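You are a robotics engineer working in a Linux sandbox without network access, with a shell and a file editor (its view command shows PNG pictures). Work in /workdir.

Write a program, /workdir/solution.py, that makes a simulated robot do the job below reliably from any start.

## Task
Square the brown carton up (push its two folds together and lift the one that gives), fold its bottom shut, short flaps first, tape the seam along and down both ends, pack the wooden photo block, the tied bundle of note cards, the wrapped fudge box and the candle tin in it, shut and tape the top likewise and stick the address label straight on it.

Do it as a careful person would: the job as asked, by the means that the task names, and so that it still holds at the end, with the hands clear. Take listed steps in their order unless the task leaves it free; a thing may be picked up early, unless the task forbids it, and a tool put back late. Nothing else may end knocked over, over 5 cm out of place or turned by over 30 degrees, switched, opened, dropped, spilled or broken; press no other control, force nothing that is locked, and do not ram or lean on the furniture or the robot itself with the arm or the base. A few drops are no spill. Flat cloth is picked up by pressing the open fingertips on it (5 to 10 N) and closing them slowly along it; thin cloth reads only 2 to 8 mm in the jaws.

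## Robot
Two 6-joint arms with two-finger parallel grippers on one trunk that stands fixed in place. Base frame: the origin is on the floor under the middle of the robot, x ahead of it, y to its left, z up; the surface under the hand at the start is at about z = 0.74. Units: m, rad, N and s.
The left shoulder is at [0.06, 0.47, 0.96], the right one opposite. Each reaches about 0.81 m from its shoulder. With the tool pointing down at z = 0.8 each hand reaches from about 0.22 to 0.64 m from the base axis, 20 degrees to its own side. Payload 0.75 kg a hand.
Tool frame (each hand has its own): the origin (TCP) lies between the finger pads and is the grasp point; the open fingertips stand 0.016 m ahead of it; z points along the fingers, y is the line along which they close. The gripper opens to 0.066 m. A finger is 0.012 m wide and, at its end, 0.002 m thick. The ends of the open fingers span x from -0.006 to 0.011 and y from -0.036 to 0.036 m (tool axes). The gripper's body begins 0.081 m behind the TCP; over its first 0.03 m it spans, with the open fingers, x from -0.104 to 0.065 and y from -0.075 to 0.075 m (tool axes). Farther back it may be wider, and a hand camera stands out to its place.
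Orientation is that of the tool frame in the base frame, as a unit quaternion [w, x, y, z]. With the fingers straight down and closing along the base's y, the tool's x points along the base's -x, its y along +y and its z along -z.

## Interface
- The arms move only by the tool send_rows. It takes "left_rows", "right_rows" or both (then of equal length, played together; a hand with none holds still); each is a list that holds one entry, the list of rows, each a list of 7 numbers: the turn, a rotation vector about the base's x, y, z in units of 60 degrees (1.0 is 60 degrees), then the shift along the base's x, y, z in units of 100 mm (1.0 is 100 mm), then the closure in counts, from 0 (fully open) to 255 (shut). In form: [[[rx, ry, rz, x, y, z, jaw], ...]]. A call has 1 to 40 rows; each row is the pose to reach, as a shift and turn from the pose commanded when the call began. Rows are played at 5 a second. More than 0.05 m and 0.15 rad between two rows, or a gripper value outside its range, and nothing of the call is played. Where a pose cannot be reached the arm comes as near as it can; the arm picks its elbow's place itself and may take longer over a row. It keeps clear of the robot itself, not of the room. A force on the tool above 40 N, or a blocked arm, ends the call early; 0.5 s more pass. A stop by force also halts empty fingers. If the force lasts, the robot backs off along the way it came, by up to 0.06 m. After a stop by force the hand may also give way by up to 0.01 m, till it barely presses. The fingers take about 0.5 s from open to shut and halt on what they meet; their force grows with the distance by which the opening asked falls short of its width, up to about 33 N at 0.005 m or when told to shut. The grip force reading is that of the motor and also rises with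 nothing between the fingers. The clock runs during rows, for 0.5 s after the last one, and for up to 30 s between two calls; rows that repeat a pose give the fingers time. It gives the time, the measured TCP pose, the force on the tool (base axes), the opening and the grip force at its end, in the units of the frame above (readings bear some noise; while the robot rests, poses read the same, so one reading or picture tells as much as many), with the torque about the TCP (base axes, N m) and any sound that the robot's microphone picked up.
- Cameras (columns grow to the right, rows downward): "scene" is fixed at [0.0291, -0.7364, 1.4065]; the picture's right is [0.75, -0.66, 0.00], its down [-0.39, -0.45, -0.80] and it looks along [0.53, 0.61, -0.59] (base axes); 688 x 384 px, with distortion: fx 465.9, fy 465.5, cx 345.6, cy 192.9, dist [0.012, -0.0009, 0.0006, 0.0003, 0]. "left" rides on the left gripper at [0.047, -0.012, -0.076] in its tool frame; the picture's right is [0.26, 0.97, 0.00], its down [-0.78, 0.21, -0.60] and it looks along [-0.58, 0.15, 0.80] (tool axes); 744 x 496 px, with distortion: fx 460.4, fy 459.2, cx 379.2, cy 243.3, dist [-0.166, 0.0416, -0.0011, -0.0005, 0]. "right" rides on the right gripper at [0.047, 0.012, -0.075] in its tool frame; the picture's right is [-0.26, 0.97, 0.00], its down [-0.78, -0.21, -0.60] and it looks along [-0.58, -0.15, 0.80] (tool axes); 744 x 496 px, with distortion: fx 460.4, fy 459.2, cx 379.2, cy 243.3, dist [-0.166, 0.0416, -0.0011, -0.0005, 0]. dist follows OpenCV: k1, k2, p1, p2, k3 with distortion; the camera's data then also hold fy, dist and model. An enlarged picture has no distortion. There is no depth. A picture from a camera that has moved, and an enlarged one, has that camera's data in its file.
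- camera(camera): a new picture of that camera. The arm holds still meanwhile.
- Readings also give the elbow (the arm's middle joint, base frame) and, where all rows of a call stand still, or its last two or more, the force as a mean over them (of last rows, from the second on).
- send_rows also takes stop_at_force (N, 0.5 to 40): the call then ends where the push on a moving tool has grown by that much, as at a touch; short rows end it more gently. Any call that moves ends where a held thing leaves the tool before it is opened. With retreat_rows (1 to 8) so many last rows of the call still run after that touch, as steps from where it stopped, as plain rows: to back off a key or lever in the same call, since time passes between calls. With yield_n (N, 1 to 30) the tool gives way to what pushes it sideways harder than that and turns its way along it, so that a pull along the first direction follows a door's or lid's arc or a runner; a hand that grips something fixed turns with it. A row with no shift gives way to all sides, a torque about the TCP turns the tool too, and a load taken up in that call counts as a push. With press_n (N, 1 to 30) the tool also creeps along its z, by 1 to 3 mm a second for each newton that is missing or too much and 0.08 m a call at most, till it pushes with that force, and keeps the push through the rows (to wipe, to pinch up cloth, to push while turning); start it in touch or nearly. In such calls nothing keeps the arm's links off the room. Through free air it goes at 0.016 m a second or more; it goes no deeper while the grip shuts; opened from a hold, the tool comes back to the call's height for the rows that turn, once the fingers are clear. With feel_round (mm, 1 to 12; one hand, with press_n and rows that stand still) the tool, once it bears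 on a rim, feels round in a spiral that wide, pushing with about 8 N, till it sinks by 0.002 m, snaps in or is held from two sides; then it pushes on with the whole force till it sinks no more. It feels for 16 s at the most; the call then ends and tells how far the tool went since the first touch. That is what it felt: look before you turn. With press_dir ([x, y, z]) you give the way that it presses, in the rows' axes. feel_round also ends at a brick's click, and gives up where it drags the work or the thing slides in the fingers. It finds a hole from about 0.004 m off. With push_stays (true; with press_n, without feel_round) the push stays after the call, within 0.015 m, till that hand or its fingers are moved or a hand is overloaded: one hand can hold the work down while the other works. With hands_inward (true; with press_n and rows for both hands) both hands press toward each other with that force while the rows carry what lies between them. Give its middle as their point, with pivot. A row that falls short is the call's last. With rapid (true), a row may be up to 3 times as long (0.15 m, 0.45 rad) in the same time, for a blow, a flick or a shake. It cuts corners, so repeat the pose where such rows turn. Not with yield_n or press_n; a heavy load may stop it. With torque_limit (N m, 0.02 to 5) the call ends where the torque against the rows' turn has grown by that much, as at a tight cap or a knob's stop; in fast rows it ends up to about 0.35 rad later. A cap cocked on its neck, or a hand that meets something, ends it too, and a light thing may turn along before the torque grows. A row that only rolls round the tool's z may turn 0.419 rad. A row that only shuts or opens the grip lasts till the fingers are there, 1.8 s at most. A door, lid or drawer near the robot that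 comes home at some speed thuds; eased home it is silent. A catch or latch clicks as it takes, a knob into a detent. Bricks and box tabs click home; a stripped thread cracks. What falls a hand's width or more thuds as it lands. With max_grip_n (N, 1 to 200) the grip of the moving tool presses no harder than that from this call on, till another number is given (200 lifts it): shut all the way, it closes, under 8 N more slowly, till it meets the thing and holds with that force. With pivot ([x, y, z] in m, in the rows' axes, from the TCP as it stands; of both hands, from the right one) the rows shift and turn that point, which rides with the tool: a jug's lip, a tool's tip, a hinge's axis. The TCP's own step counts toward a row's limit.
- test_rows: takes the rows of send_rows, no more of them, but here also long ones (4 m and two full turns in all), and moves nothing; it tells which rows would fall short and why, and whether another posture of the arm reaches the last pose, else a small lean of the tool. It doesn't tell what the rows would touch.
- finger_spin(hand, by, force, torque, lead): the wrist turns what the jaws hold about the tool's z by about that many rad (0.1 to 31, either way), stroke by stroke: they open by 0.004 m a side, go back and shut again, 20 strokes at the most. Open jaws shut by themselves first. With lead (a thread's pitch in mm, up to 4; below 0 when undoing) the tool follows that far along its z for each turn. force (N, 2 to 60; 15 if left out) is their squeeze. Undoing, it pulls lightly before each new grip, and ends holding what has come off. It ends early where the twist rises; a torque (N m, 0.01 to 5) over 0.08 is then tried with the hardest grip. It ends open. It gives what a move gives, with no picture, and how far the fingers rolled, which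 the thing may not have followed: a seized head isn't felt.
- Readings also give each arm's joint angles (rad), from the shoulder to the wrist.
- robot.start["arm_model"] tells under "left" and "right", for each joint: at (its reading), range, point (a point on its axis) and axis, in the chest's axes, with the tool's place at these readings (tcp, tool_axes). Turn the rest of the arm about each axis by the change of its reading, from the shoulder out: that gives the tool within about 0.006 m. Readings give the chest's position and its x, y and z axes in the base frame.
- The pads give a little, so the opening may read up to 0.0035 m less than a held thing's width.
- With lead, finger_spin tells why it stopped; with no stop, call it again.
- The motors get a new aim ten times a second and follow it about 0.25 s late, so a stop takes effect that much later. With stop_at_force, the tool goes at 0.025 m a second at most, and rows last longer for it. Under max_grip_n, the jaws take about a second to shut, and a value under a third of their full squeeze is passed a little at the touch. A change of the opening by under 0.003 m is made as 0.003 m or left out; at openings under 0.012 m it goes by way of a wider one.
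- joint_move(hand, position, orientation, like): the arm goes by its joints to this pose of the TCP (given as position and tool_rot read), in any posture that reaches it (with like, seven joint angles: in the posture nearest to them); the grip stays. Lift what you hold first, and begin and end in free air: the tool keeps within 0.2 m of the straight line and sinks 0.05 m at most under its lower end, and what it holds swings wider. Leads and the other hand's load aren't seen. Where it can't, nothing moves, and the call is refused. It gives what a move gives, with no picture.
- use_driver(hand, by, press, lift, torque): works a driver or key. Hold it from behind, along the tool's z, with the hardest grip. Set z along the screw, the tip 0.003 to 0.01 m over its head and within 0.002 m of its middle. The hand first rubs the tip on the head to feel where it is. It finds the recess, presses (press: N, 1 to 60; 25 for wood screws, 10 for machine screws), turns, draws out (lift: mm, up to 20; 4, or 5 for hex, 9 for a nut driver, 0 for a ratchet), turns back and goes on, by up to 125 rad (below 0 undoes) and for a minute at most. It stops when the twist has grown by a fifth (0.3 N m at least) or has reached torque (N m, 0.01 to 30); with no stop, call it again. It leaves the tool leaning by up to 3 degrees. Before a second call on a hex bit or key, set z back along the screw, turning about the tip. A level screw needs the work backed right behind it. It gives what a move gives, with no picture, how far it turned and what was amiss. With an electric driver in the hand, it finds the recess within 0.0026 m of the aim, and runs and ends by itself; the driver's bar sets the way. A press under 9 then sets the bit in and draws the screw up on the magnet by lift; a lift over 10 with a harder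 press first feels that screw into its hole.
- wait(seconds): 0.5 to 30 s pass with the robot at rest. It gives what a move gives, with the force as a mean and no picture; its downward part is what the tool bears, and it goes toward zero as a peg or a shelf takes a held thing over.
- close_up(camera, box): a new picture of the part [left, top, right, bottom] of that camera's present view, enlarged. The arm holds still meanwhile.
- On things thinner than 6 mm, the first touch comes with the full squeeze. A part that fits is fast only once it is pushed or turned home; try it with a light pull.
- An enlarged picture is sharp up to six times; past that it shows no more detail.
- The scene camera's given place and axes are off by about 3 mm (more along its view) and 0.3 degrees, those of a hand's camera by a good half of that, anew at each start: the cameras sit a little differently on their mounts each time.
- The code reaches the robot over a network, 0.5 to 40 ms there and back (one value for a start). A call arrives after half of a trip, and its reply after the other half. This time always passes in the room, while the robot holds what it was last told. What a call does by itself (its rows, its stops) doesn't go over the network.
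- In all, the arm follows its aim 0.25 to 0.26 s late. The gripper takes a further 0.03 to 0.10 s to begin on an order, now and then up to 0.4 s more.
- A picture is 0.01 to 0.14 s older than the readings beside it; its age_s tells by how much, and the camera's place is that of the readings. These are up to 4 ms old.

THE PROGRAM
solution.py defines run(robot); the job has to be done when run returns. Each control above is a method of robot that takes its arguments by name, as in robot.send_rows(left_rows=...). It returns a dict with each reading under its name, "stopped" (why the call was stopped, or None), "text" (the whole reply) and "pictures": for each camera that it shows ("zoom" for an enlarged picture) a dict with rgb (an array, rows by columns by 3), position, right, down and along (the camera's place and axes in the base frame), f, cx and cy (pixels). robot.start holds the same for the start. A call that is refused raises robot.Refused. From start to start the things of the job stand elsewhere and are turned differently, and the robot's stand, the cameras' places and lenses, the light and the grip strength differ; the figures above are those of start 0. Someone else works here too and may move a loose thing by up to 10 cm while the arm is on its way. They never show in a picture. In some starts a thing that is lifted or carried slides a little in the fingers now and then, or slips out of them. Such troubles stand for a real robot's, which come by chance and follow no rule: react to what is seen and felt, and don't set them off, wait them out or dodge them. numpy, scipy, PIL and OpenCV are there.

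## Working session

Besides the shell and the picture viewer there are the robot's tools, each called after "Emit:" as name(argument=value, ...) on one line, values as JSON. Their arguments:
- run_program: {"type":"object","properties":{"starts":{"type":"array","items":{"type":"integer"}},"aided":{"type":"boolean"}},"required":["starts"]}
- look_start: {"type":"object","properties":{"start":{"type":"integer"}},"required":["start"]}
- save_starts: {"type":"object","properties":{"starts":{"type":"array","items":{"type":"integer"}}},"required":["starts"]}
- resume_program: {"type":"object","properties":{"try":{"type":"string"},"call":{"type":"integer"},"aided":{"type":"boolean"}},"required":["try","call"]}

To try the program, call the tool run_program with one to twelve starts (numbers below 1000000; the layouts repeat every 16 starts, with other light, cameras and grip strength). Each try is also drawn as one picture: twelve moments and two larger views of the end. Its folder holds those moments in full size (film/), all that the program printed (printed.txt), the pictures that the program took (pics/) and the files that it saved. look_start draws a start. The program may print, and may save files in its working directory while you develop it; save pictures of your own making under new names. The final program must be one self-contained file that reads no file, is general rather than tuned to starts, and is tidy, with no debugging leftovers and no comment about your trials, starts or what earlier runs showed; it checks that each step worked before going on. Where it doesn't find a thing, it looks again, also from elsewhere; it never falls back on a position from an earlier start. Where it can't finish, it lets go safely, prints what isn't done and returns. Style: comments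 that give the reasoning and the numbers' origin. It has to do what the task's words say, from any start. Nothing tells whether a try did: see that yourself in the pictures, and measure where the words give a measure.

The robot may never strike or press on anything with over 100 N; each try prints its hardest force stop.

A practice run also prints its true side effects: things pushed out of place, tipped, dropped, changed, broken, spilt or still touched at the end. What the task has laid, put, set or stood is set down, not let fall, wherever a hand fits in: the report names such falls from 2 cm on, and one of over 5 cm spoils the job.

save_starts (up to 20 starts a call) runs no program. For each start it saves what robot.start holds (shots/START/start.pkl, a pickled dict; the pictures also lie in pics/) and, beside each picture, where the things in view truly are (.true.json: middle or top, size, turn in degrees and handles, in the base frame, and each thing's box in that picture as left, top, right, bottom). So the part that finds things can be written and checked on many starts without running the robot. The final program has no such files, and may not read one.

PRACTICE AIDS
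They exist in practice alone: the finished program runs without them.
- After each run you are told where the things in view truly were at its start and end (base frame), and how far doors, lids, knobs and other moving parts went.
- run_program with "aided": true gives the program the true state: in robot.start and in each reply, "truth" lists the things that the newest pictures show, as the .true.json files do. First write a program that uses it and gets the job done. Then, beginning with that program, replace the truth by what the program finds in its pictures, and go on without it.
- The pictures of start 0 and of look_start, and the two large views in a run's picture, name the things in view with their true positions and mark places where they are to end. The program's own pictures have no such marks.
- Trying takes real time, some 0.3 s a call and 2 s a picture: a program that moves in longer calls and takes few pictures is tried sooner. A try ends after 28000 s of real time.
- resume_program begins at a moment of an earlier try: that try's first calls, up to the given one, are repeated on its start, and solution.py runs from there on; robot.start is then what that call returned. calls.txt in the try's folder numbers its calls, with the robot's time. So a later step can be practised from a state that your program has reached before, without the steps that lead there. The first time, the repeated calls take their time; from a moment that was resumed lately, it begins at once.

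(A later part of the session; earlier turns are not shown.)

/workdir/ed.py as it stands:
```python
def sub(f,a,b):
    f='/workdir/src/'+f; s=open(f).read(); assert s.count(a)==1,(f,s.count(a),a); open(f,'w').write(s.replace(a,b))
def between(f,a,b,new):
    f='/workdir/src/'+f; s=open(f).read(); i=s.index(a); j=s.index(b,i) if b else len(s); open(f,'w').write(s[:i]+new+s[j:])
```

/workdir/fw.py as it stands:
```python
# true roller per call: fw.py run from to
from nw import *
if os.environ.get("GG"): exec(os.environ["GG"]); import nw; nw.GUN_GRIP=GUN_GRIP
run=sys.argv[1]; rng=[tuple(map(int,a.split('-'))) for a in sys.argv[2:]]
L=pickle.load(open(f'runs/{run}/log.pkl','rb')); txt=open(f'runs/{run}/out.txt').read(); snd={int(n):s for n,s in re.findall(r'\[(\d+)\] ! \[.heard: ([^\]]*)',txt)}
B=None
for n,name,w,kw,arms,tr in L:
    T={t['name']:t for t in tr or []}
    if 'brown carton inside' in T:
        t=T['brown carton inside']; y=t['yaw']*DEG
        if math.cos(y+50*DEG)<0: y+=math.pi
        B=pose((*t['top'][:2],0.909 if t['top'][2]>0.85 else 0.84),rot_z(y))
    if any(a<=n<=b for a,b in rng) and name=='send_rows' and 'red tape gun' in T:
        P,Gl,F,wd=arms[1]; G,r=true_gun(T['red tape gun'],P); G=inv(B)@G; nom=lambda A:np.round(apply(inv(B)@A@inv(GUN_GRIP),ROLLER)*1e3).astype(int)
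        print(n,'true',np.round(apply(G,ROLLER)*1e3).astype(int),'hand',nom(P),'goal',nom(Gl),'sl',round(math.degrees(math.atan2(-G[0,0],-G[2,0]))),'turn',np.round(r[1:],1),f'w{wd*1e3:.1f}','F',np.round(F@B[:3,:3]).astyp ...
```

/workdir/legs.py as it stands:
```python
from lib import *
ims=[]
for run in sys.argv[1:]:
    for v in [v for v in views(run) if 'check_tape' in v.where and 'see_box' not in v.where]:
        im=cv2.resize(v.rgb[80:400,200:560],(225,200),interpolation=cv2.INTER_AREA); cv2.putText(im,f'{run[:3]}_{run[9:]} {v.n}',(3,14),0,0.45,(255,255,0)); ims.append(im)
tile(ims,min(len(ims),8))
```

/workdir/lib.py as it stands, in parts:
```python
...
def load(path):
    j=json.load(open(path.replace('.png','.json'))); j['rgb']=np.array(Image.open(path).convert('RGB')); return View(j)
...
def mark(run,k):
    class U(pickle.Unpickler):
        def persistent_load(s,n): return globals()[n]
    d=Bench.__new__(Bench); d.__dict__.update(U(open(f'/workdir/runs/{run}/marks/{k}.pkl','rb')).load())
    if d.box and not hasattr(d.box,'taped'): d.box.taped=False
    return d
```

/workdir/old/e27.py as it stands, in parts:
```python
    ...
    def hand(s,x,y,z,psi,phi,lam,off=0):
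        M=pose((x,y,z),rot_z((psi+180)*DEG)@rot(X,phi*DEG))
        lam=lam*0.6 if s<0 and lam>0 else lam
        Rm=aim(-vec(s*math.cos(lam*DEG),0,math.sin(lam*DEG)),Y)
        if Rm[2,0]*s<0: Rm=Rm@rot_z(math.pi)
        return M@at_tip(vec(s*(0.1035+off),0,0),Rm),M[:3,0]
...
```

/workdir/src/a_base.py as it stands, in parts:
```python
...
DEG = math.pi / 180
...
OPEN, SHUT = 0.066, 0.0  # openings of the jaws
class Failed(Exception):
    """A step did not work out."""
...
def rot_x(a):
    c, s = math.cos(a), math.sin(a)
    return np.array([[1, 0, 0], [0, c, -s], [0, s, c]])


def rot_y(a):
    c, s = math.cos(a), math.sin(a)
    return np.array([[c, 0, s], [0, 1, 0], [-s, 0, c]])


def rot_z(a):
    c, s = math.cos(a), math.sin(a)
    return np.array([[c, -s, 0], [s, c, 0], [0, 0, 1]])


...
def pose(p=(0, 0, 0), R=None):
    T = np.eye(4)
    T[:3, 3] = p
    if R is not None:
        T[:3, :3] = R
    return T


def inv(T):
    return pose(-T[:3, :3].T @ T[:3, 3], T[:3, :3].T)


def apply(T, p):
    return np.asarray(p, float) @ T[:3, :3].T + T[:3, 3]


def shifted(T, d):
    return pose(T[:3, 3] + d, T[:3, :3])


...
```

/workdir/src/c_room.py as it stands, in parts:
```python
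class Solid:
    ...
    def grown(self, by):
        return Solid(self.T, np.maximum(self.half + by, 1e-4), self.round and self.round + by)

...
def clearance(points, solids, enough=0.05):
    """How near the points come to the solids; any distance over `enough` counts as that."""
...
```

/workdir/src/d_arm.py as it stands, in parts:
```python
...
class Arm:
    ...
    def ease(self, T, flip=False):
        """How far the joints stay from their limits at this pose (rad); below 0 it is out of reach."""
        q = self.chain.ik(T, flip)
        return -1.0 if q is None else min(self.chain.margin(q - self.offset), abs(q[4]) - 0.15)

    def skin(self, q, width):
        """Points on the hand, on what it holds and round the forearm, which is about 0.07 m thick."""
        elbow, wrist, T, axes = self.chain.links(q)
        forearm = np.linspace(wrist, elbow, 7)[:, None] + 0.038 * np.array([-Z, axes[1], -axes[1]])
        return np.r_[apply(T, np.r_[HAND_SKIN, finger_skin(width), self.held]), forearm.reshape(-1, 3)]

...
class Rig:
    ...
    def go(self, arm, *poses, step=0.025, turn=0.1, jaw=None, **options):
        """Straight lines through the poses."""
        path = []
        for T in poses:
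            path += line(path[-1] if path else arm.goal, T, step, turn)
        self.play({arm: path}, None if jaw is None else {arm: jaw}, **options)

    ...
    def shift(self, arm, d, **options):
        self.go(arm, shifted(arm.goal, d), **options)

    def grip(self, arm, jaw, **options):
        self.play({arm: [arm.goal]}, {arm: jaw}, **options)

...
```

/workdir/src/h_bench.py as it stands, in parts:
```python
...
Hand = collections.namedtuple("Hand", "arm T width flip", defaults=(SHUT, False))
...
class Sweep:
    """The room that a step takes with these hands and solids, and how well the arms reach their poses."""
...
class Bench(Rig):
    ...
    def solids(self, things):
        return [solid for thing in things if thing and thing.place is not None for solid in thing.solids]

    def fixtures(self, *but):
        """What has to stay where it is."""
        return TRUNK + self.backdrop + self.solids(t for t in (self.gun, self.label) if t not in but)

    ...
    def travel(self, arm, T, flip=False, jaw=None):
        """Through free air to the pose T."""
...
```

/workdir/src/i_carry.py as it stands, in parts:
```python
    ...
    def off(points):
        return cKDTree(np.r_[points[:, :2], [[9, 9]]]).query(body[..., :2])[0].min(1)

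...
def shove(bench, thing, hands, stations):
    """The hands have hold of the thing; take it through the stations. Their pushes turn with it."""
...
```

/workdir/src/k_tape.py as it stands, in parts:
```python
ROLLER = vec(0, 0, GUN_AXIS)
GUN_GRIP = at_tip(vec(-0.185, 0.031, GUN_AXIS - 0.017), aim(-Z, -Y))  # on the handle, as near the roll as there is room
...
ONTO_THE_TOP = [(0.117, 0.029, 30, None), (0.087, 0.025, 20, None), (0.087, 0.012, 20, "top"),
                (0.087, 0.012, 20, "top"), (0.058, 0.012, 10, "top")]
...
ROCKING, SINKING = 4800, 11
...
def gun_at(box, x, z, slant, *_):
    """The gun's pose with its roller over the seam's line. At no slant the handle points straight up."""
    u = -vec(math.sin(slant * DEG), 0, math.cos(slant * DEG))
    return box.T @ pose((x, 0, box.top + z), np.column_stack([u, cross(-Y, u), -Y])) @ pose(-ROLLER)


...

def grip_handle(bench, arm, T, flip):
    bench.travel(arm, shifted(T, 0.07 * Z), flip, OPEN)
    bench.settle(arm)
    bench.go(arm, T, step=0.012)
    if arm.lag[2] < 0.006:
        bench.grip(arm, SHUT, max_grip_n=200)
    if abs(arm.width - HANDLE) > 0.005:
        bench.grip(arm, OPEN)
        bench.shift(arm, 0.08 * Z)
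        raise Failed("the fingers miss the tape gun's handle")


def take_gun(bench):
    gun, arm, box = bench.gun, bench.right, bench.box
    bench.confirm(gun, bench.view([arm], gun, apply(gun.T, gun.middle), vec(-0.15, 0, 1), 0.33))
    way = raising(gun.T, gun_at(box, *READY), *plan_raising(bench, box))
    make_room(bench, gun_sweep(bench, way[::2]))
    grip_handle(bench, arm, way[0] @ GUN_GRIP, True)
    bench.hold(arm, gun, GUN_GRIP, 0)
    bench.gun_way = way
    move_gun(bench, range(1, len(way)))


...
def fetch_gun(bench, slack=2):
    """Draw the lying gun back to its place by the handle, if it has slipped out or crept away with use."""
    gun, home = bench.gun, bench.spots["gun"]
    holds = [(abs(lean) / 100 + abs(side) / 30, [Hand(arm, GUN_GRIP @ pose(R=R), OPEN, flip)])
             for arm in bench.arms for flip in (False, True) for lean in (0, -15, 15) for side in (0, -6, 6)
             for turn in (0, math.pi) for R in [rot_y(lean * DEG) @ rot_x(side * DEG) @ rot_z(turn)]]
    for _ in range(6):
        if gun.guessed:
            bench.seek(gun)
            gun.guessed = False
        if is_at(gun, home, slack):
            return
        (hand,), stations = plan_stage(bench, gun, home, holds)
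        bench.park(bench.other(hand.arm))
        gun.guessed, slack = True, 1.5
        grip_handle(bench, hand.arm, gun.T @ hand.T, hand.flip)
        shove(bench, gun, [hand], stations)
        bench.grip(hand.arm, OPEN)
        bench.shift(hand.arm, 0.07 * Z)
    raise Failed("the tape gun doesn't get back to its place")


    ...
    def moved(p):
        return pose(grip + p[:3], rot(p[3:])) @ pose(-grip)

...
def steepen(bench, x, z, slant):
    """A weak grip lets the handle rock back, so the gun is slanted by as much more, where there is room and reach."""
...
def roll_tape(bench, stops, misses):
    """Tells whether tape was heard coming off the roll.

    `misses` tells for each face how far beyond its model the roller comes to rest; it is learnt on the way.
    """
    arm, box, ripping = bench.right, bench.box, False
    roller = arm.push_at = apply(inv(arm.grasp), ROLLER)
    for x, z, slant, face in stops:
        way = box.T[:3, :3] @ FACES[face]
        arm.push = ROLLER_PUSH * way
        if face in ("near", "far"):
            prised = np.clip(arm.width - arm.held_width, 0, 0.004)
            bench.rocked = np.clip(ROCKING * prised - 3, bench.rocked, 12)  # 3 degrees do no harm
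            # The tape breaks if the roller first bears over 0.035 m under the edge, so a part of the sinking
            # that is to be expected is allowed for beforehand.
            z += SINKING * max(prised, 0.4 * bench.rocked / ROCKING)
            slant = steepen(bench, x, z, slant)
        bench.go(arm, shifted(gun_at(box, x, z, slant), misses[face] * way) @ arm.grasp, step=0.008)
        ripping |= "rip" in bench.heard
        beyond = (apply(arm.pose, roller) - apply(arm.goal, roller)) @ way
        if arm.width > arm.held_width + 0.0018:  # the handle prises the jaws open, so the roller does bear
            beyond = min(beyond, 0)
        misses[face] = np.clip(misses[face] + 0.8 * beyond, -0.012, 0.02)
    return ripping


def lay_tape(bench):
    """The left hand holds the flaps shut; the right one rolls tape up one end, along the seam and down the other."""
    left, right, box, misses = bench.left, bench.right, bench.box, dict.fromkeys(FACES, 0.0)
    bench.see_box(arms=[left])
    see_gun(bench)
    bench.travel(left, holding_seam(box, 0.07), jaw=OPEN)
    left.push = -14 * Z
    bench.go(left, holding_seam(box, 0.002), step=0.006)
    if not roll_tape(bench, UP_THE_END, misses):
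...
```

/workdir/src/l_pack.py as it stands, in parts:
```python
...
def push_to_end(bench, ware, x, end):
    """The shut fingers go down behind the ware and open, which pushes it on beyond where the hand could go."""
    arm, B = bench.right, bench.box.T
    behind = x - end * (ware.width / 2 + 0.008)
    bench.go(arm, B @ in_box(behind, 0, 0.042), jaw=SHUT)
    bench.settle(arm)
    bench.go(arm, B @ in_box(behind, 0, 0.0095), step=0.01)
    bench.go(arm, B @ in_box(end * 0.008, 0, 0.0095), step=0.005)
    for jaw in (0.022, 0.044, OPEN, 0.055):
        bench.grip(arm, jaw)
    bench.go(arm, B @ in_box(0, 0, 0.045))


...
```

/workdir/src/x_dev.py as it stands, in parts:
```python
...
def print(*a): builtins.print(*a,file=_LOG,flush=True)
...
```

View /workdir/v/m.png

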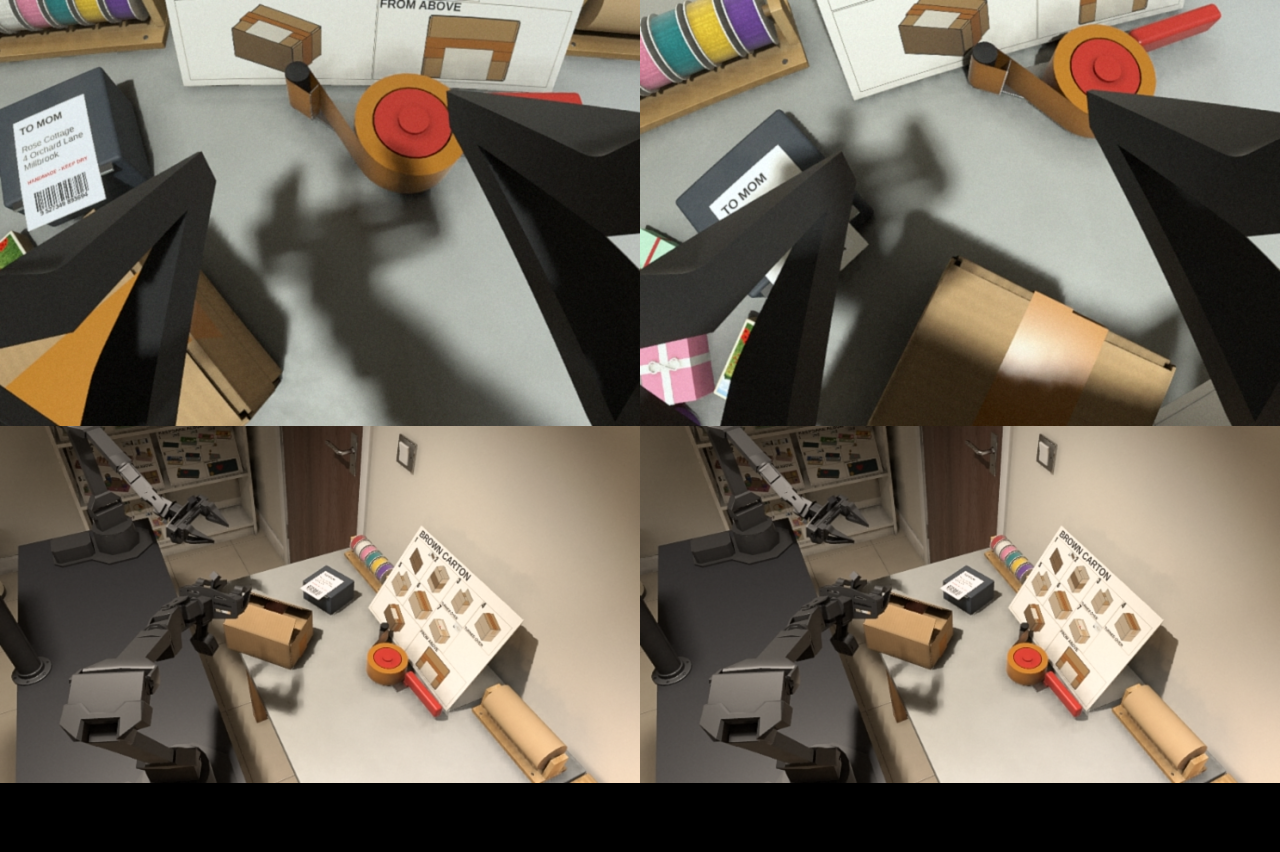

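```bash
cd /workdir; export OMP_NUM_THREADS=1; grep -E "heard|gun roller|RETRY" runs/105_start89/out.txt | cut -c1-80 | head -30; a=$(grep -m1 "gun roller" runs/105_start89/out.txt | sed -E 's/^\[([0-9]+).*/\1/'); python fw.py 105_start89 $((a+4))-$((a+34)) | cut -c1-150
```

```text
[267]   gun roller off [ 1.4 -4.7 -5.3] w=0.022
[275] ! ['heard: rip'] @ roll_tape<lay_tape
[296] ! ['heard: snap, rip'] @ roll_tape<lay_tape
[298] ! ['heard: rip'] @ roll_tape<lay_tape
[326] ! ['heard: snap'] @ return_gun<empty_hands
[344] RETRY: the tape isn't on the seam
[398]   gun roller off [-2.3 -9.4 -9.9] w=0.022
[405] ! ['heard: rip'] @ roll_tape<lay_tape
[426] ! ['heard: snap, rip'] @ roll_tape<lay_tape
[428] ! ['heard: rip'] @ roll_tape<lay_tape
[456] ! ['heard: snap'] @ return_gun<empty_hands
[469] RETRY: the tape doesn't hold the flaps down
[517]   gun roller off [ -0.   -5.5 -11.1] w=0.022
[525] ! ['heard: rip'] @ roll_tape<lay_tape
[546] ! ['heard: snap, rip'] @ roll_tape<lay_tape
[548] ! ['heard: rip'] @ roll_tape<lay_tape
[576] ! ['heard: snap'] @ return_gun<empty_hands
[594] RETRY: the tape isn't on the seam
[652]   gun roller off [ -0.1  -7.  -12.1] w=0.022
[659] ! ['heard: rip'] @ roll_tape<lay_tape
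[684] ! ['heard: snap'] @ roll_tape<lay_tape
[1097]   gun roller off [-0.4 -5.5 -9.3] w=0.022
[1102] ! ['heard: rip, snap, rip'] @ roll_tape<lay_tape
[1105] ! ['heard: snap, rip'] @ roll_tape<lay_tape
[1106] ! ['heard: rip'] @ roll_tape<lay_tape
[1125] ! ['heard: rip, snap, rip'] @ roll_tape<lay_tape
[1129] ! ['heard: snap'] @ roll_tape<lay_tape
271 true [138  -1 -60] hand [149   1 -55] goal [149   3 -53] sl 45 turn [ 2.4 -0.4] w22.0 F [-2 -3 -2] box [351  -1] 
272 true [121   0 -78] hand [118   1 -53] goal [124   3 -53] sl 42 turn [2.8 7. ] w23.2 F [ 6  0 -1] box [351  -1] 
273 true [121   0 -85] hand [110   0 -41] goal [119   2 -36] sl 43 turn [ 2.8 13.4] w25.1 F [ 2 -4 -2] box [351  -1] 
274 true [120  -1 -73] hand [114   1 -21] goal [118   2 -16] sl 50 turn [ 2.  15.2] w25.8 F [ 4 -3 -2] box [351  -1] 
275 true [119   1 -44] hand [115   2   7] goal [118   2  16] sl 52 turn [ 2.6 14.7] w25.8 F [ 4  1 -9] box [351  -1] rip'
276 true [120   0 -23] hand [115   1  30] goal [118   2  38] sl 52 turn [ 2.5 15.3] w25.8 F [ 5  0 -8] box [351  -1] 
277 true [134   2  -1] hand [127   2  24] goal [126   3  28] sl 24 turn [2.9 6.6] w23.2 F [ 2  0 -7] box [351  -1] 
278 true [117   3   0] hand [110   2  20] goal [96  2 25] sl 15 turn [3.2 4.8] w22.4 F [ 3  2 -6] box [351  -1] 
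279 true [125  -4 -28] hand [117  -1  -8] goal [96  2 12] sl 13 turn [2.2 4.8] w22.8 F [ 3  0 -2] box [351  -1] 
280 true [123  -4 -44] hand [116  -3 -25] goal [96  2 -4] sl 13 turn [2.6 4.6] w22.4 F [ 4  0 -1] box [351  -1] 
281 true [126  -3 -49] hand [ 91  -3 -27] goal [67  2 -8] sl -4 turn [ 3.  11.4] w24.3 F [ 4 -2 -8] box [351  -1] 
282 true [131   1  -1] hand [126  -1  25] goal [126   3  28] sl 24 turn [3.5 6. ] w22.8 F [-1 -5 -4] box [351  -1] 
283 true [118   6   1] hand [103   5  27] goal [81  2 25] sl 12 turn [3.1 7.3] w23.2 F [ 6  0 -4] box [351  -1] 
284 true [123  -3 -56] hand [103  -2 -29] goal [81  2 -8] sl 8 turn [2.9 8.5] w23.6 F [ 3  0 -1] box [351  -1] 
285 true [123  -2 -57] hand [103  -2 -30] goal [81  2 -8] sl 8 turn [3.3 8.8] w23.6 F [ 3  0 -1] box [351  -1] 
286 true [127  -2 -55] hand [ 79  -2 -29] goal [52  2 -8] sl -8 turn [ 3.1 14.9] w25.5 F [ 5 -1 -8] box [351  -1] 
287 true [126   3 -47] hand [ 70   6 -28] goal [39 10 -7] sl -16 turn [ 2.6 16.7] w26.2 F [ 7 -6 -4] box [351  -1] 
288 true [ 35   7 -45] hand [ 41   2 -25] goal [39 10 -7] sl 2 turn [ 4.4 -0.7] w21.7 F [ 1 -4 -3] box [351  -1] 
289 true [ 35   5 -45] hand [ 41   3 -24] goal [39 10 -7] sl 2 turn [ 3.5 -0.7] w21.7 F [ 0 -4 -5] box [351  -1] 
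290 true [ 35   5 -45] hand [ 41   3 -24] goal [39 10 -7] sl 2 turn [ 3.5 -0.7] w21.7 F [ 0 -3 -3] box [351  -1] 
291 true [ 36   6 -46] hand [ 41   3 -24] goal [39 10 -7] sl 2 turn [ 3.8 -0.3] w21.7 F [ 0 -4 -3] box [351  -1] 
292 true [ 16  10 -42] hand [ 14   7 -22] goal [-2 10 -6] sl -13 turn [3.7 0.2] w21.7 F [ 6 -5 -4] box [351  -1] 
293 true [ 21  12 -21] hand [-17  13 -17] goal [-43  10  -5] sl -41 turn [2.3 9.2] w23.9 F [ 9 -5 -2] box [351  -1] 
294 true [-40   8  14] hand [-90   9 -15] goal [-88  10  -4] sl -68 turn [ 1.7 15. ] w25.5 F [ 7 -4  0] box [351  -1] 
295 true [-93  10  14] hand [-117   12   22] goal [-119   10   18] sl -62 turn [1.3 1.7] w22.0 F [ 8 -6 -3] box [351  -1] 
296 true [-79  10  14] hand [-116   12   -2] goal [-119   10  -16] sl -73 turn [1.4 8.9] w23.6 F [ 2 -1  2] box [351  -1] snap, rip'
297 true [-57  16  14] hand [-84  21   9] goal [-112   10    1] sl -81 turn [1.  3.1] w22.4 F [ 7 -5 -2] box [351  -1] 
298 true [-39  14  14] hand [-65  19   7] goal [-92  10  -5] sl -82 turn [0.9 3.1] w22.4 F [-7  6 -2] box [351  -1] rip'
299 true [-36  15  16] hand [-66  21   0] goal [-92  10 -19] sl -85 turn [0.6 5.6] w22.8 F [0 0 3] box [351  -1] 
300 true [-29  12  15] hand [-65  20 -18] goal [-91  10 -34] sl -87 turn [ 0.4 11.1] w24.3 F [-7  5 -1] box [351  -1] 
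301 true [-20  14  14] hand [-61  21 -13] goal [-90  10 -21] sl -77 turn [ 0.6 11.3] w24.3 F [-6  6 -4] box [351  -1] 
```

```bash
cd /workdir; export OMP_NUM_THREADS=1; python - <<'E'
from lib import *
d=mark('105_start106',13); gun=d.gun
fx=[s.grown(-0.004) for s in d.fixtures(gun)+d.solids([d.box])]
print('gun clear',clearance(np.concatenate([p.moved(gun.T).skin(0.025) for p in gun.parts]),fx,0.015))
for arm in d.arms[1:]:
  for flip in (False,True):
    for turn in (0,math.pi):
      for side in (0,-6,6,-15,15,-25,25):
        row=[]
        for lean in (0,-15,15):
            T=gun.T@GUN_GRIP@pose(R=rot_y(lean*DEG)@rot_x(side*DEG)@rot_z(turn))
            e=arm.ease(T,flip); e2=arm.ease(shifted(T,0.07*Z),flip)
            row.append((round(float(e),2),round(float(e2),2),round(clearance(Sweep([Hand(arm,T,OPEN,flip)]).points,fx,0.05),3) if e>0 else None))
        if max(r[0] for r in row)>0: print(arm.side,flip,turn,side,row)
E
a=$(grep -m1 "gun roller" runs/105_start96/out.txt | sed -E 's/^\[([0-9]+).*/\1/'); python fw.py 105_start96 $((a+5))-$((a+12)) $((a+21))-$((a+30)) 360-368 | cut -c1-150; python legs.py 105_start96 105_start89 105_start73 105_start57 105_start88
```

```text
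gun clear -0.0043470970328454706
right False 0 -6 [(0.12, 0.2, np.float64(-0.008)), (0.04, 0.12, np.float64(-0.009)), (0.13, 0.23, np.float64(-0.009))]
right False 0 -15 [(0.26, 0.37, np.float64(-0.006)), (0.21, 0.32, np.float64(-0.007)), (0.26, 0.38, np.float64(-0.007))]
right False 0 -25 [(0.35, 0.48, np.float64(-0.003)), (0.31, 0.44, np.float64(-0.003)), (0.35, 0.48, np.float64(-0.004))]
right False 3.141592653589793 -6 [(0.12, 0.2, np.float64(-0.008)), (0.04, 0.12, np.float64(-0.009)), (0.13, 0.23, np.float64(-0.009))]
right False 3.141592653589793 -15 [(0.26, 0.37, np.float64(-0.006)), (0.21, 0.32, np.float64(-0.007)), (0.26, 0.38, np.float64(-0.007))]
right False 3.141592653589793 -25 [(0.35, 0.48, np.float64(-0.003)), (0.31, 0.44, np.float64(-0.003)), (0.35, 0.48, np.float64(-0.004))]
right True 0 -6 [(-0.13, -0.13, None), (0.04, 0.12, np.float64(-0.009)), (0.13, 0.23, np.float64(-0.009))]
right True 0 -15 [(-0.1, -0.1, None), (0.21, 0.2, np.float64(-0.007)), (0.26, 0.26, np.float64(-0.007))]
right True 0 -25 [(-0.04, -0.05, None), (0.31, 0.31, np.float64(-0.003)), (0.35, 0.31, np.float64(-0.004))]
right True 3.141592653589793 -6 [(-0.13, -0.13, None), (0.04, 0.12, np.float64(-0.009)), (0.13, 0.23, np.float64(-0.009))]
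right True 3.141592653589793 -15 [(-0.1, -0.1, None), (0.21, 0.2, np.float64(-0.007)), (0.26, 0.26, np.float64(-0.007))]
right True 3.141592653589793 -25 [(-0.04, -0.05, None), (0.31, 0.31, np.float64(-0.003)), (0.35, 0.31, np.float64(-0.004))]
256 true [140   3 -57] hand [147  -9 -51] goal [147  -8 -49] sl 45 turn [4.4 0.1] w21.8 F [-3 -3 -1] box [ 355 -100] 
257 true [118   2 -74] hand [114  -9 -50] goal [122  -9 -50] sl 42 turn [4.2 6.7] w23.0 F [ 6  0 -1] box [ 355 -100] 
258 true [117   1 -77] hand [107 -11 -36] goal [116  -9 -33] sl 45 turn [ 4.  12.1] w24.9 F [ 1 -2 -2] box [ 355 -100] 
259 true [117   1 -67] hand [110  -9 -16] goal [116  -9 -13] sl 51 turn [ 3.5 14.6] w25.5 F [ 1 -3 -3] box [ 355 -100] 
260 true [116   0 -39] hand [111 -10  12] goal [115  -9  17] sl 53 turn [ 3.6 14.6] w25.5 F [  4   0 -10] box [ 355 -100] rip'
261 true [116   1 -17] hand [111 -11  34] goal [115  -9  39] sl 53 turn [ 3.9 14.4] w25.5 F [ 4  0 -8] box [ 355 -100] 
262 true [120  -1   7] hand [122 -11  25] goal [124  -9  31] sl 28 turn [3.7 2.5] w22.1 F [ 2  1 -6] box [ 355 -100] 
263 true [89  0  8] hand [ 92 -10  25] goal [93 -9 27] sl 19 turn [3.6 1.1] w21.8 F [ 4  5 -6] box [ 355 -100] 
272 true [1 2 8] hand [-3  8 21] goal [-6  5 20] sl -12 turn [-1.2  0.2] w21.8 F [ 3 -3  4] box [ 355 -100] 
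273 true [-37  -1   9] hand [-46   6  20] goal [-48   5  21] sl -32 turn [-1.3  0.8] w21.8 F [ 3 -3  1] box [ 355 -100] 
274 true [-74  -1  13] hand [-94   3  12] goal [-94   4  20] sl -58 turn [-0.8  3.9] w22.4 F [ 5 -4  1] box [ 355 -100] 
275 true [-112   -2    8] hand [-125    3   16] goal [-124    4   17] sl -60 turn [-0.9  0. ] w21.8 F [ 5 -4 -4] box [ 355 -100] 
276 true [-112    0  -26] hand [-124    4  -19] goal [-124    4  -17] sl -62 turn [-0.8 -0. ] w21.8 F [-1  0 -2] box [ 355 -100] 
277 true [-105    1  -32] hand [-108    7   -6] goal [-116    4   -7] sl -69 turn [-1.4 -7.2] w23.5 F [ 2 -4 -2] box [ 355 -100] snap, rip'
278 true [-105    0  -37] hand [-103    6   -2] goal [-110    4    1] sl -67 turn [ -1.3 -10.2] w24.4 F [-9  2 -7] box [ 355 -100] 
279 true [-105    1  -37] hand [-103    6   -3] goal [-110    4   -3] sl -67 turn [ -1.3 -10. ] w24.4 F [-5  0  0] box [ 355 -100] 
280 true [-105    2  -55] hand [-101    7  -18] goal [-110    4  -18] sl -62 turn [ -1.  -10.6] w24.4 F [-7  2 -5] box [ 355 -100] 
281 true [-106    2  -55] hand [-96   7 -20] goal [-109    4  -18] sl -53 turn [ -1.  -10.6] w24.4 F [-8  2 -6] box [ 355 -100] 
360 true [-37   0   9] hand [-45   7  17] goal [-46   6  18] sl -32 turn [-1.5  0.9] w21.8 F [ 3 -2  2] box [ 356 -101] 
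361 true [-74  -2  13] hand [-92   4   9] goal [-91   6  17] sl -58 turn [-1.1  4.3] w22.4 F [ 5 -3  0] box [ 356 -101] 
362 true [-112    0    6] hand [-122    5   13] goal [-121    6   15] sl -60 turn [-1.1 -0.1] w21.6 F [ 5 -3 -4] box [ 356 -101] 
363 true [-112    0  -28] hand [-122    5  -21] goal [-121    6  -19] sl -61 turn [-1.2 -0.4] w21.6 F [-1  1 -1] box [ 356 -101] 
364 true [-99   3 -30] hand [-102    8   -8] goal [-113    6   -8] sl -70 turn [-1. -6.] w23.2 F [ 1 -2 -3] box [ 356 -101] 
365 true [-99   2 -39] hand [-96   7  -6] goal [-104    6   -4] sl -67 turn [-1.4 -9.6] w24.1 F [-8  3 -7] box [ 356 -101] snap, rip'
366 true [-99   3 -39] hand [-96   7  -6] goal [-104    6   -8] sl -67 turn [-0.9 -9.6] w24.1 F [-5  0 -1] box [ 356 -101] 
367 true [-98   2 -54] hand [-95   7 -22] goal [-104    6  -23] sl -64 turn [-1.1 -9.5] w24.1 F [-7  2 -3] box [ 356 -101] 
368 true [-99   3 -56] hand [-89   8 -26] goal [-104    6  -24] sl -54 turn [-1.1 -9.6] w24.1 F [-7  4 -7] box [ 356 -101] 
```

View /workdir/v/m.png

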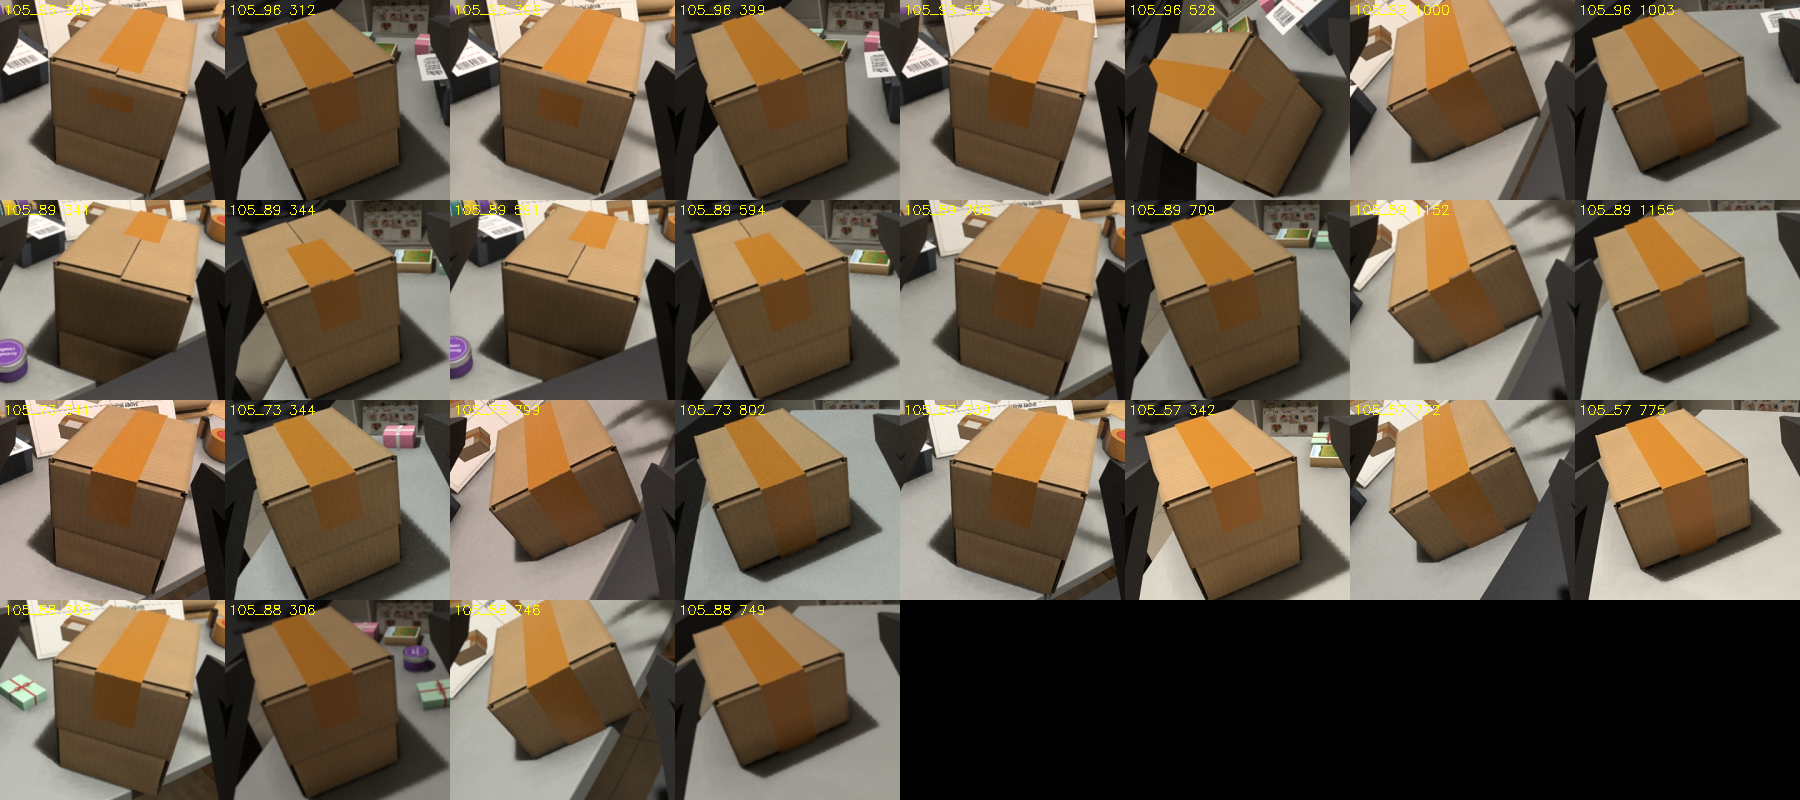

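```bash
cd /workdir; export OMP_NUM_THREADS=1; python - <<'E'
from ed import *
sub('k_tape.py','''def grip_handle(bench, arm, T, flip):
    bench.travel(arm, shifted(T, 0.07 * Z), flip, OPEN)''','''def grip_handle(bench, arm, T, jaw, flip):
    bench.travel(arm, shifted(T, 0.07 * Z), flip, jaw)''')
sub('k_tape.py','''        bench.grip(arm, OPEN)
        bench.shift(arm, 0.08 * Z)
        raise''','''        bench.grip(arm, jaw)
        bench.shift(arm, 0.08 * Z)
        raise''')
sub('k_tape.py','grip_handle(bench, arm, way[0] @ GUN_GRIP, True)','grip_handle(bench, arm, way[0] @ GUN_GRIP, OPEN, True)')
sub('k_tape.py','''    holds = [(abs(lean) / 100 + abs(side) / 30, [Hand(arm, GUN_GRIP @ pose(R=R), OPEN, flip)])
             for arm in bench.arms for flip in (False, True) for lean in (0, -15, 15) for side in (0, -6, 6)
             for turn in (0, math.pi) for R in [rot_y(lean * DEG) @ rot_x(side * DEG) @ rot_z(turn)]]
''','''    # Where the gun has come to lie against something, the fingers get round its handle only if they are half shut.
    holds = [(abs(lean) / 100 + abs(side) / 30 + 4 * (OPEN - jaw), [Hand(arm, GUN_GRIP @ pose(R=R), jaw, flip)])
             for arm in bench.arms for flip in (False, True) for lean in (0, -15, 15) for turn in (0, math.pi)
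             for side, jaw in [(0, OPEN), (-6, OPEN), (6, OPEN), (0, 0.038), (-10, 0.038), (10, 0.038)]
             for R in [rot_y(lean * DEG) @ rot_x(side * DEG) @ rot_z(turn)]]
''')
sub('k_tape.py','''gun.T @ hand.T, hand.flip)
        shove(bench, gun, [hand], stations)
        bench.grip(hand.arm, OPEN)''','''gun.T @ hand.T, hand.width, hand.flip)
        shove(bench, gun, [hand], stations)
        bench.grip(hand.arm, hand.width)''')
sub('k_tape.py','''            slant = steepen(bench, x, z, slant)
''','''            slant = steepen(bench, x, z, slant)
        elif face == "top" and x < 0:  # a rocking gun trails the hand by about a millimetre for each degree
            x *= 1 + 0.01 * bench.rocked
''')
sub('k_tape.py','''def lay_tape(bench):''','''def land_on_top(bench, misses):
    """The tape's pull holds the hand back and may keep the gun rocked, so the hand goes on by as much."""
    arm, box, ahead = bench.right, bench.box, 0 * X
    arm.push = 0 * X
    for stop in OVER_THE_EDGE:
        G = gun_at(box, *stop)
        for _ in range(3):
            bench.go(arm, shifted(G, ahead) @ arm.grasp, step=0.008)
            rocked = 1.3 * ROCKING * DEG * max(0, arm.width - arm.held_width)  # the first degrees barely show
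            miss = apply(G, ROLLER) - apply(arm.pose @ pose(R=rot_z(-rocked)) @ inv(arm.grasp), ROLLER)
            if np.linalg.norm(miss) < 0.008:
                break
            ahead = ahead + 0.8 * miss
    farther = np.clip(ahead @ box.T[:3, 0], -0.025, 0)
    for _ in range(2):
        roll_tape(bench, [(x + farther, *rest) for x, *rest in ONTO_THE_TOP], misses)
        if arm.lag @ box.T[:3, 0] < 0.011:
            return
        farther, misses["top"] = farther - 0.015, 0  # the roller has been pulled back over the edge
        roll_tape(bench, [(x + dx, z + 0.02, *rest) for dx, (x, z, *rest) in zip((0.01, farther), OVER_THE_EDGE)], misses)
    raise Failed("the roller doesn't get on top of the box")


def lay_tape(bench):''')
E
grep -n "ONTO_THE_TOP" src/*.py; grep -c "" /dev/null; python - <<'E'
import pickle,numpy as np,glob,re,math
# how often the old fallback fired, and the lag / prising at the air stops
for f in sorted(glob.glob('runs/10[35]_start*/log.pkl')):
    L=pickle.load(open(f,'rb')); out=open(f.replace('log.pkl','out.txt')).read(); res=[]
    k=6 if '105' in f[:8] else 5
    for m in re.finditer(r'\[(\d+)\]   gun roller off.*w=([\d.]+)',out):
        n=int(m.group(1)); w=float(m.group(2)); rows=[r for r in L if r[0]>n and r[2].startswith('roll_tape')][k:k+5]
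        u=np.array([math.cos(-50*math.pi/180),math.sin(-50*math.pi/180),0])
        res.append(' '.join(f"{(r[4][1][3]-w)*1e3:.1f}/{(r[4][1][0]-r[4][1][1])[:3,3]@u*1e3:.0f},{(r[4][1][0]-r[4][1][1])[2,3]*1e3:.0f}" for r in rows[:2]+rows[4:]))
    print(f[5:17],' | '.join(res))
E
```

```text
src/k_tape.py:16:ONTO_THE_TOP = [(0.117, 0.029, 30, None), (0.087, 0.025, 20, None), (0.087, 0.012, 20, "top"),
src/k_tape.py:57:    stops = [READY] + UP_THE_END[:1] + (UP_THE_END + ONTO_THE_TOP + ALONG + ACROSS_AND_DOWN)[3::2] + CUTTING[5:6] + AWAY
src/k_tape.py:248:        roll_tape(bench, [(x + farther, *rest) for x, *rest in ONTO_THE_TOP], misses)
src/k_tape.py:270:    roll_tape(bench, ONTO_THE_TOP, misses)
src/k_tape.py:272:        roll_tape(bench, ONTO_THE_TOP[:1] + [(x - 0.015, *rest) for x, *rest in ONTO_THE_TOP[1:]], misses)
0
103_start100 0.2/1,-3 -0.3/0,-4 0.0/3,-1 | 0.4/2,-4 0.0/0,-4 0.2/3,1
103_start101 0.0/-0,-5 0.0/-1,-4 0.0/3,1 | 0.0/-0,-4 0.0/-1,-5 0.0/2,-0
103_start90/ 0.2/-1,-4 0.0/-0,-6 0.0/3,0 | 0.3/-0,-5 -0.2/2,-1 -0.2/2,1
103_start91/ 1.9/2,-5 1.1/3,-1 0.0/4,1 | 1.2/1,-6 0.0/0,-3 -0.3/4,-0
103_start92/ 0.1/0,-4 0.1/1,-2 0.1/3,-1 | 0.0/1,-4 0.0/-0,-4 0.1/3,0
103_start93/ 0.0/0,-5 -0.2/1,-4 -0.2/3,0 | -0.2/1,-5 -0.2/0,-5 -0.2/3,0
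103_start94/ 0.3/-2,-4 0.0/-1,-5 0.0/3,0 | 1.0/0,-6 0.0/-0,-4 0.0/3,0
103_start95/ 0.0/-1,-5 0.0/1,-5 0.0/3,0 | 0.0/0,-4 0.0/0,-4 0.0/2,1
103_start96/ 0.0/-2,-3 0.0/0,-3 2.6/-8,-3 | 0.0/-1,-6 0.0/0,-4 2.3/-7,-2 | 0.0/-1,-5 0.0/-1,-4 0.0/2,-0
103_start97/ 0.0/-0,-4 0.0/-1,-5 0.0/3,0 | 0.0/0,-6 0.0/-1,-6 0.0/3,0
103_start98/ 0.0/-0,-5 0.0/1,-5 0.0/3,-0 | 0.0/0,-5 0.0/-0,-5 0.0/3,0
103_start99/ 0.3/-0,-3 0.3/0,-2 0.3/1,0 | 0.0/-1,-4 0.0/-0,-3 0.0/3,1
105_start102 0.2/0,-5 0.0/1,-6 0.0/3,0 | 0.1/0,-5 0.0/-1,-4 0.0/4,-0
105_start103 0.1/-0,-5 0.1/-0,-4 0.3/2,0 | 0.1/1,-4 0.1/1,-3 0.1/2,0
105_start104 0.2/-1,-5 0.2/-0,-6 0.2/4,0 | 0.2/0,-4 0.2/-0,-4 0.2/3,1
105_start106 -0.2/0,-4 -0.2/1,-5 -0.2/4,0
105_start107 0.1/0,-4 0.0/1,-4 -0.1/5,1 | 0.1/-1,-6 0.1/1,-5 0.1/3,-0
105_start109 0.8/2,-5 0.0/0,-5 0.2/3,-0 | 0.8/0,-5 0.0/0,-5 0.6/4,1
105_start57/ 0.0/1,-5 0.0/1,-7 -0.4/3,0 | 0.3/0,-4 0.0/1,-5 0.0/3,0
105_start73/ 0.0/3,-3 0.0/5,-4 0.0/2,1 | 0.0/1,-5 0.0/7,-4 0.4/3,-2
105_start88/ 0.0/-1,-5 0.0/-1,-5 0.0/2,0 | 0.0/-1,-5 0.0/0,-4 0.3/2,-0
105_start89/ 1.2/1,-5 0.4/12,-3 2.3/16,-17 | 1.2/0,-3 0.8/11,1 2.3/17,-18 | 1.6/2,-3 1.2/12,-1 2.7/17,-18 | 1.2/0,-3 0.0/-0,-0 0.0/2,0 | 1.2/0,-4 0.0/0,-3 0.0/5,-0
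105_start92/ 0.0/0,-3 0.0/-0,-2 0.0/4,0 | 0.0/1,-3 0.0/0,-1 0.1/2,1
105_start96/ 0.3/-2,-6 0.0/-0,-3 0.3/2,-0 | 0.0/0,-4 0.0/-1,-4 0.0/2,-0 | 0.0/-1,-6 0.0/-0,-4 0.0/2,-0 | 0.0/-0,-4 0.0/0,-5 0.3/3,-1
```

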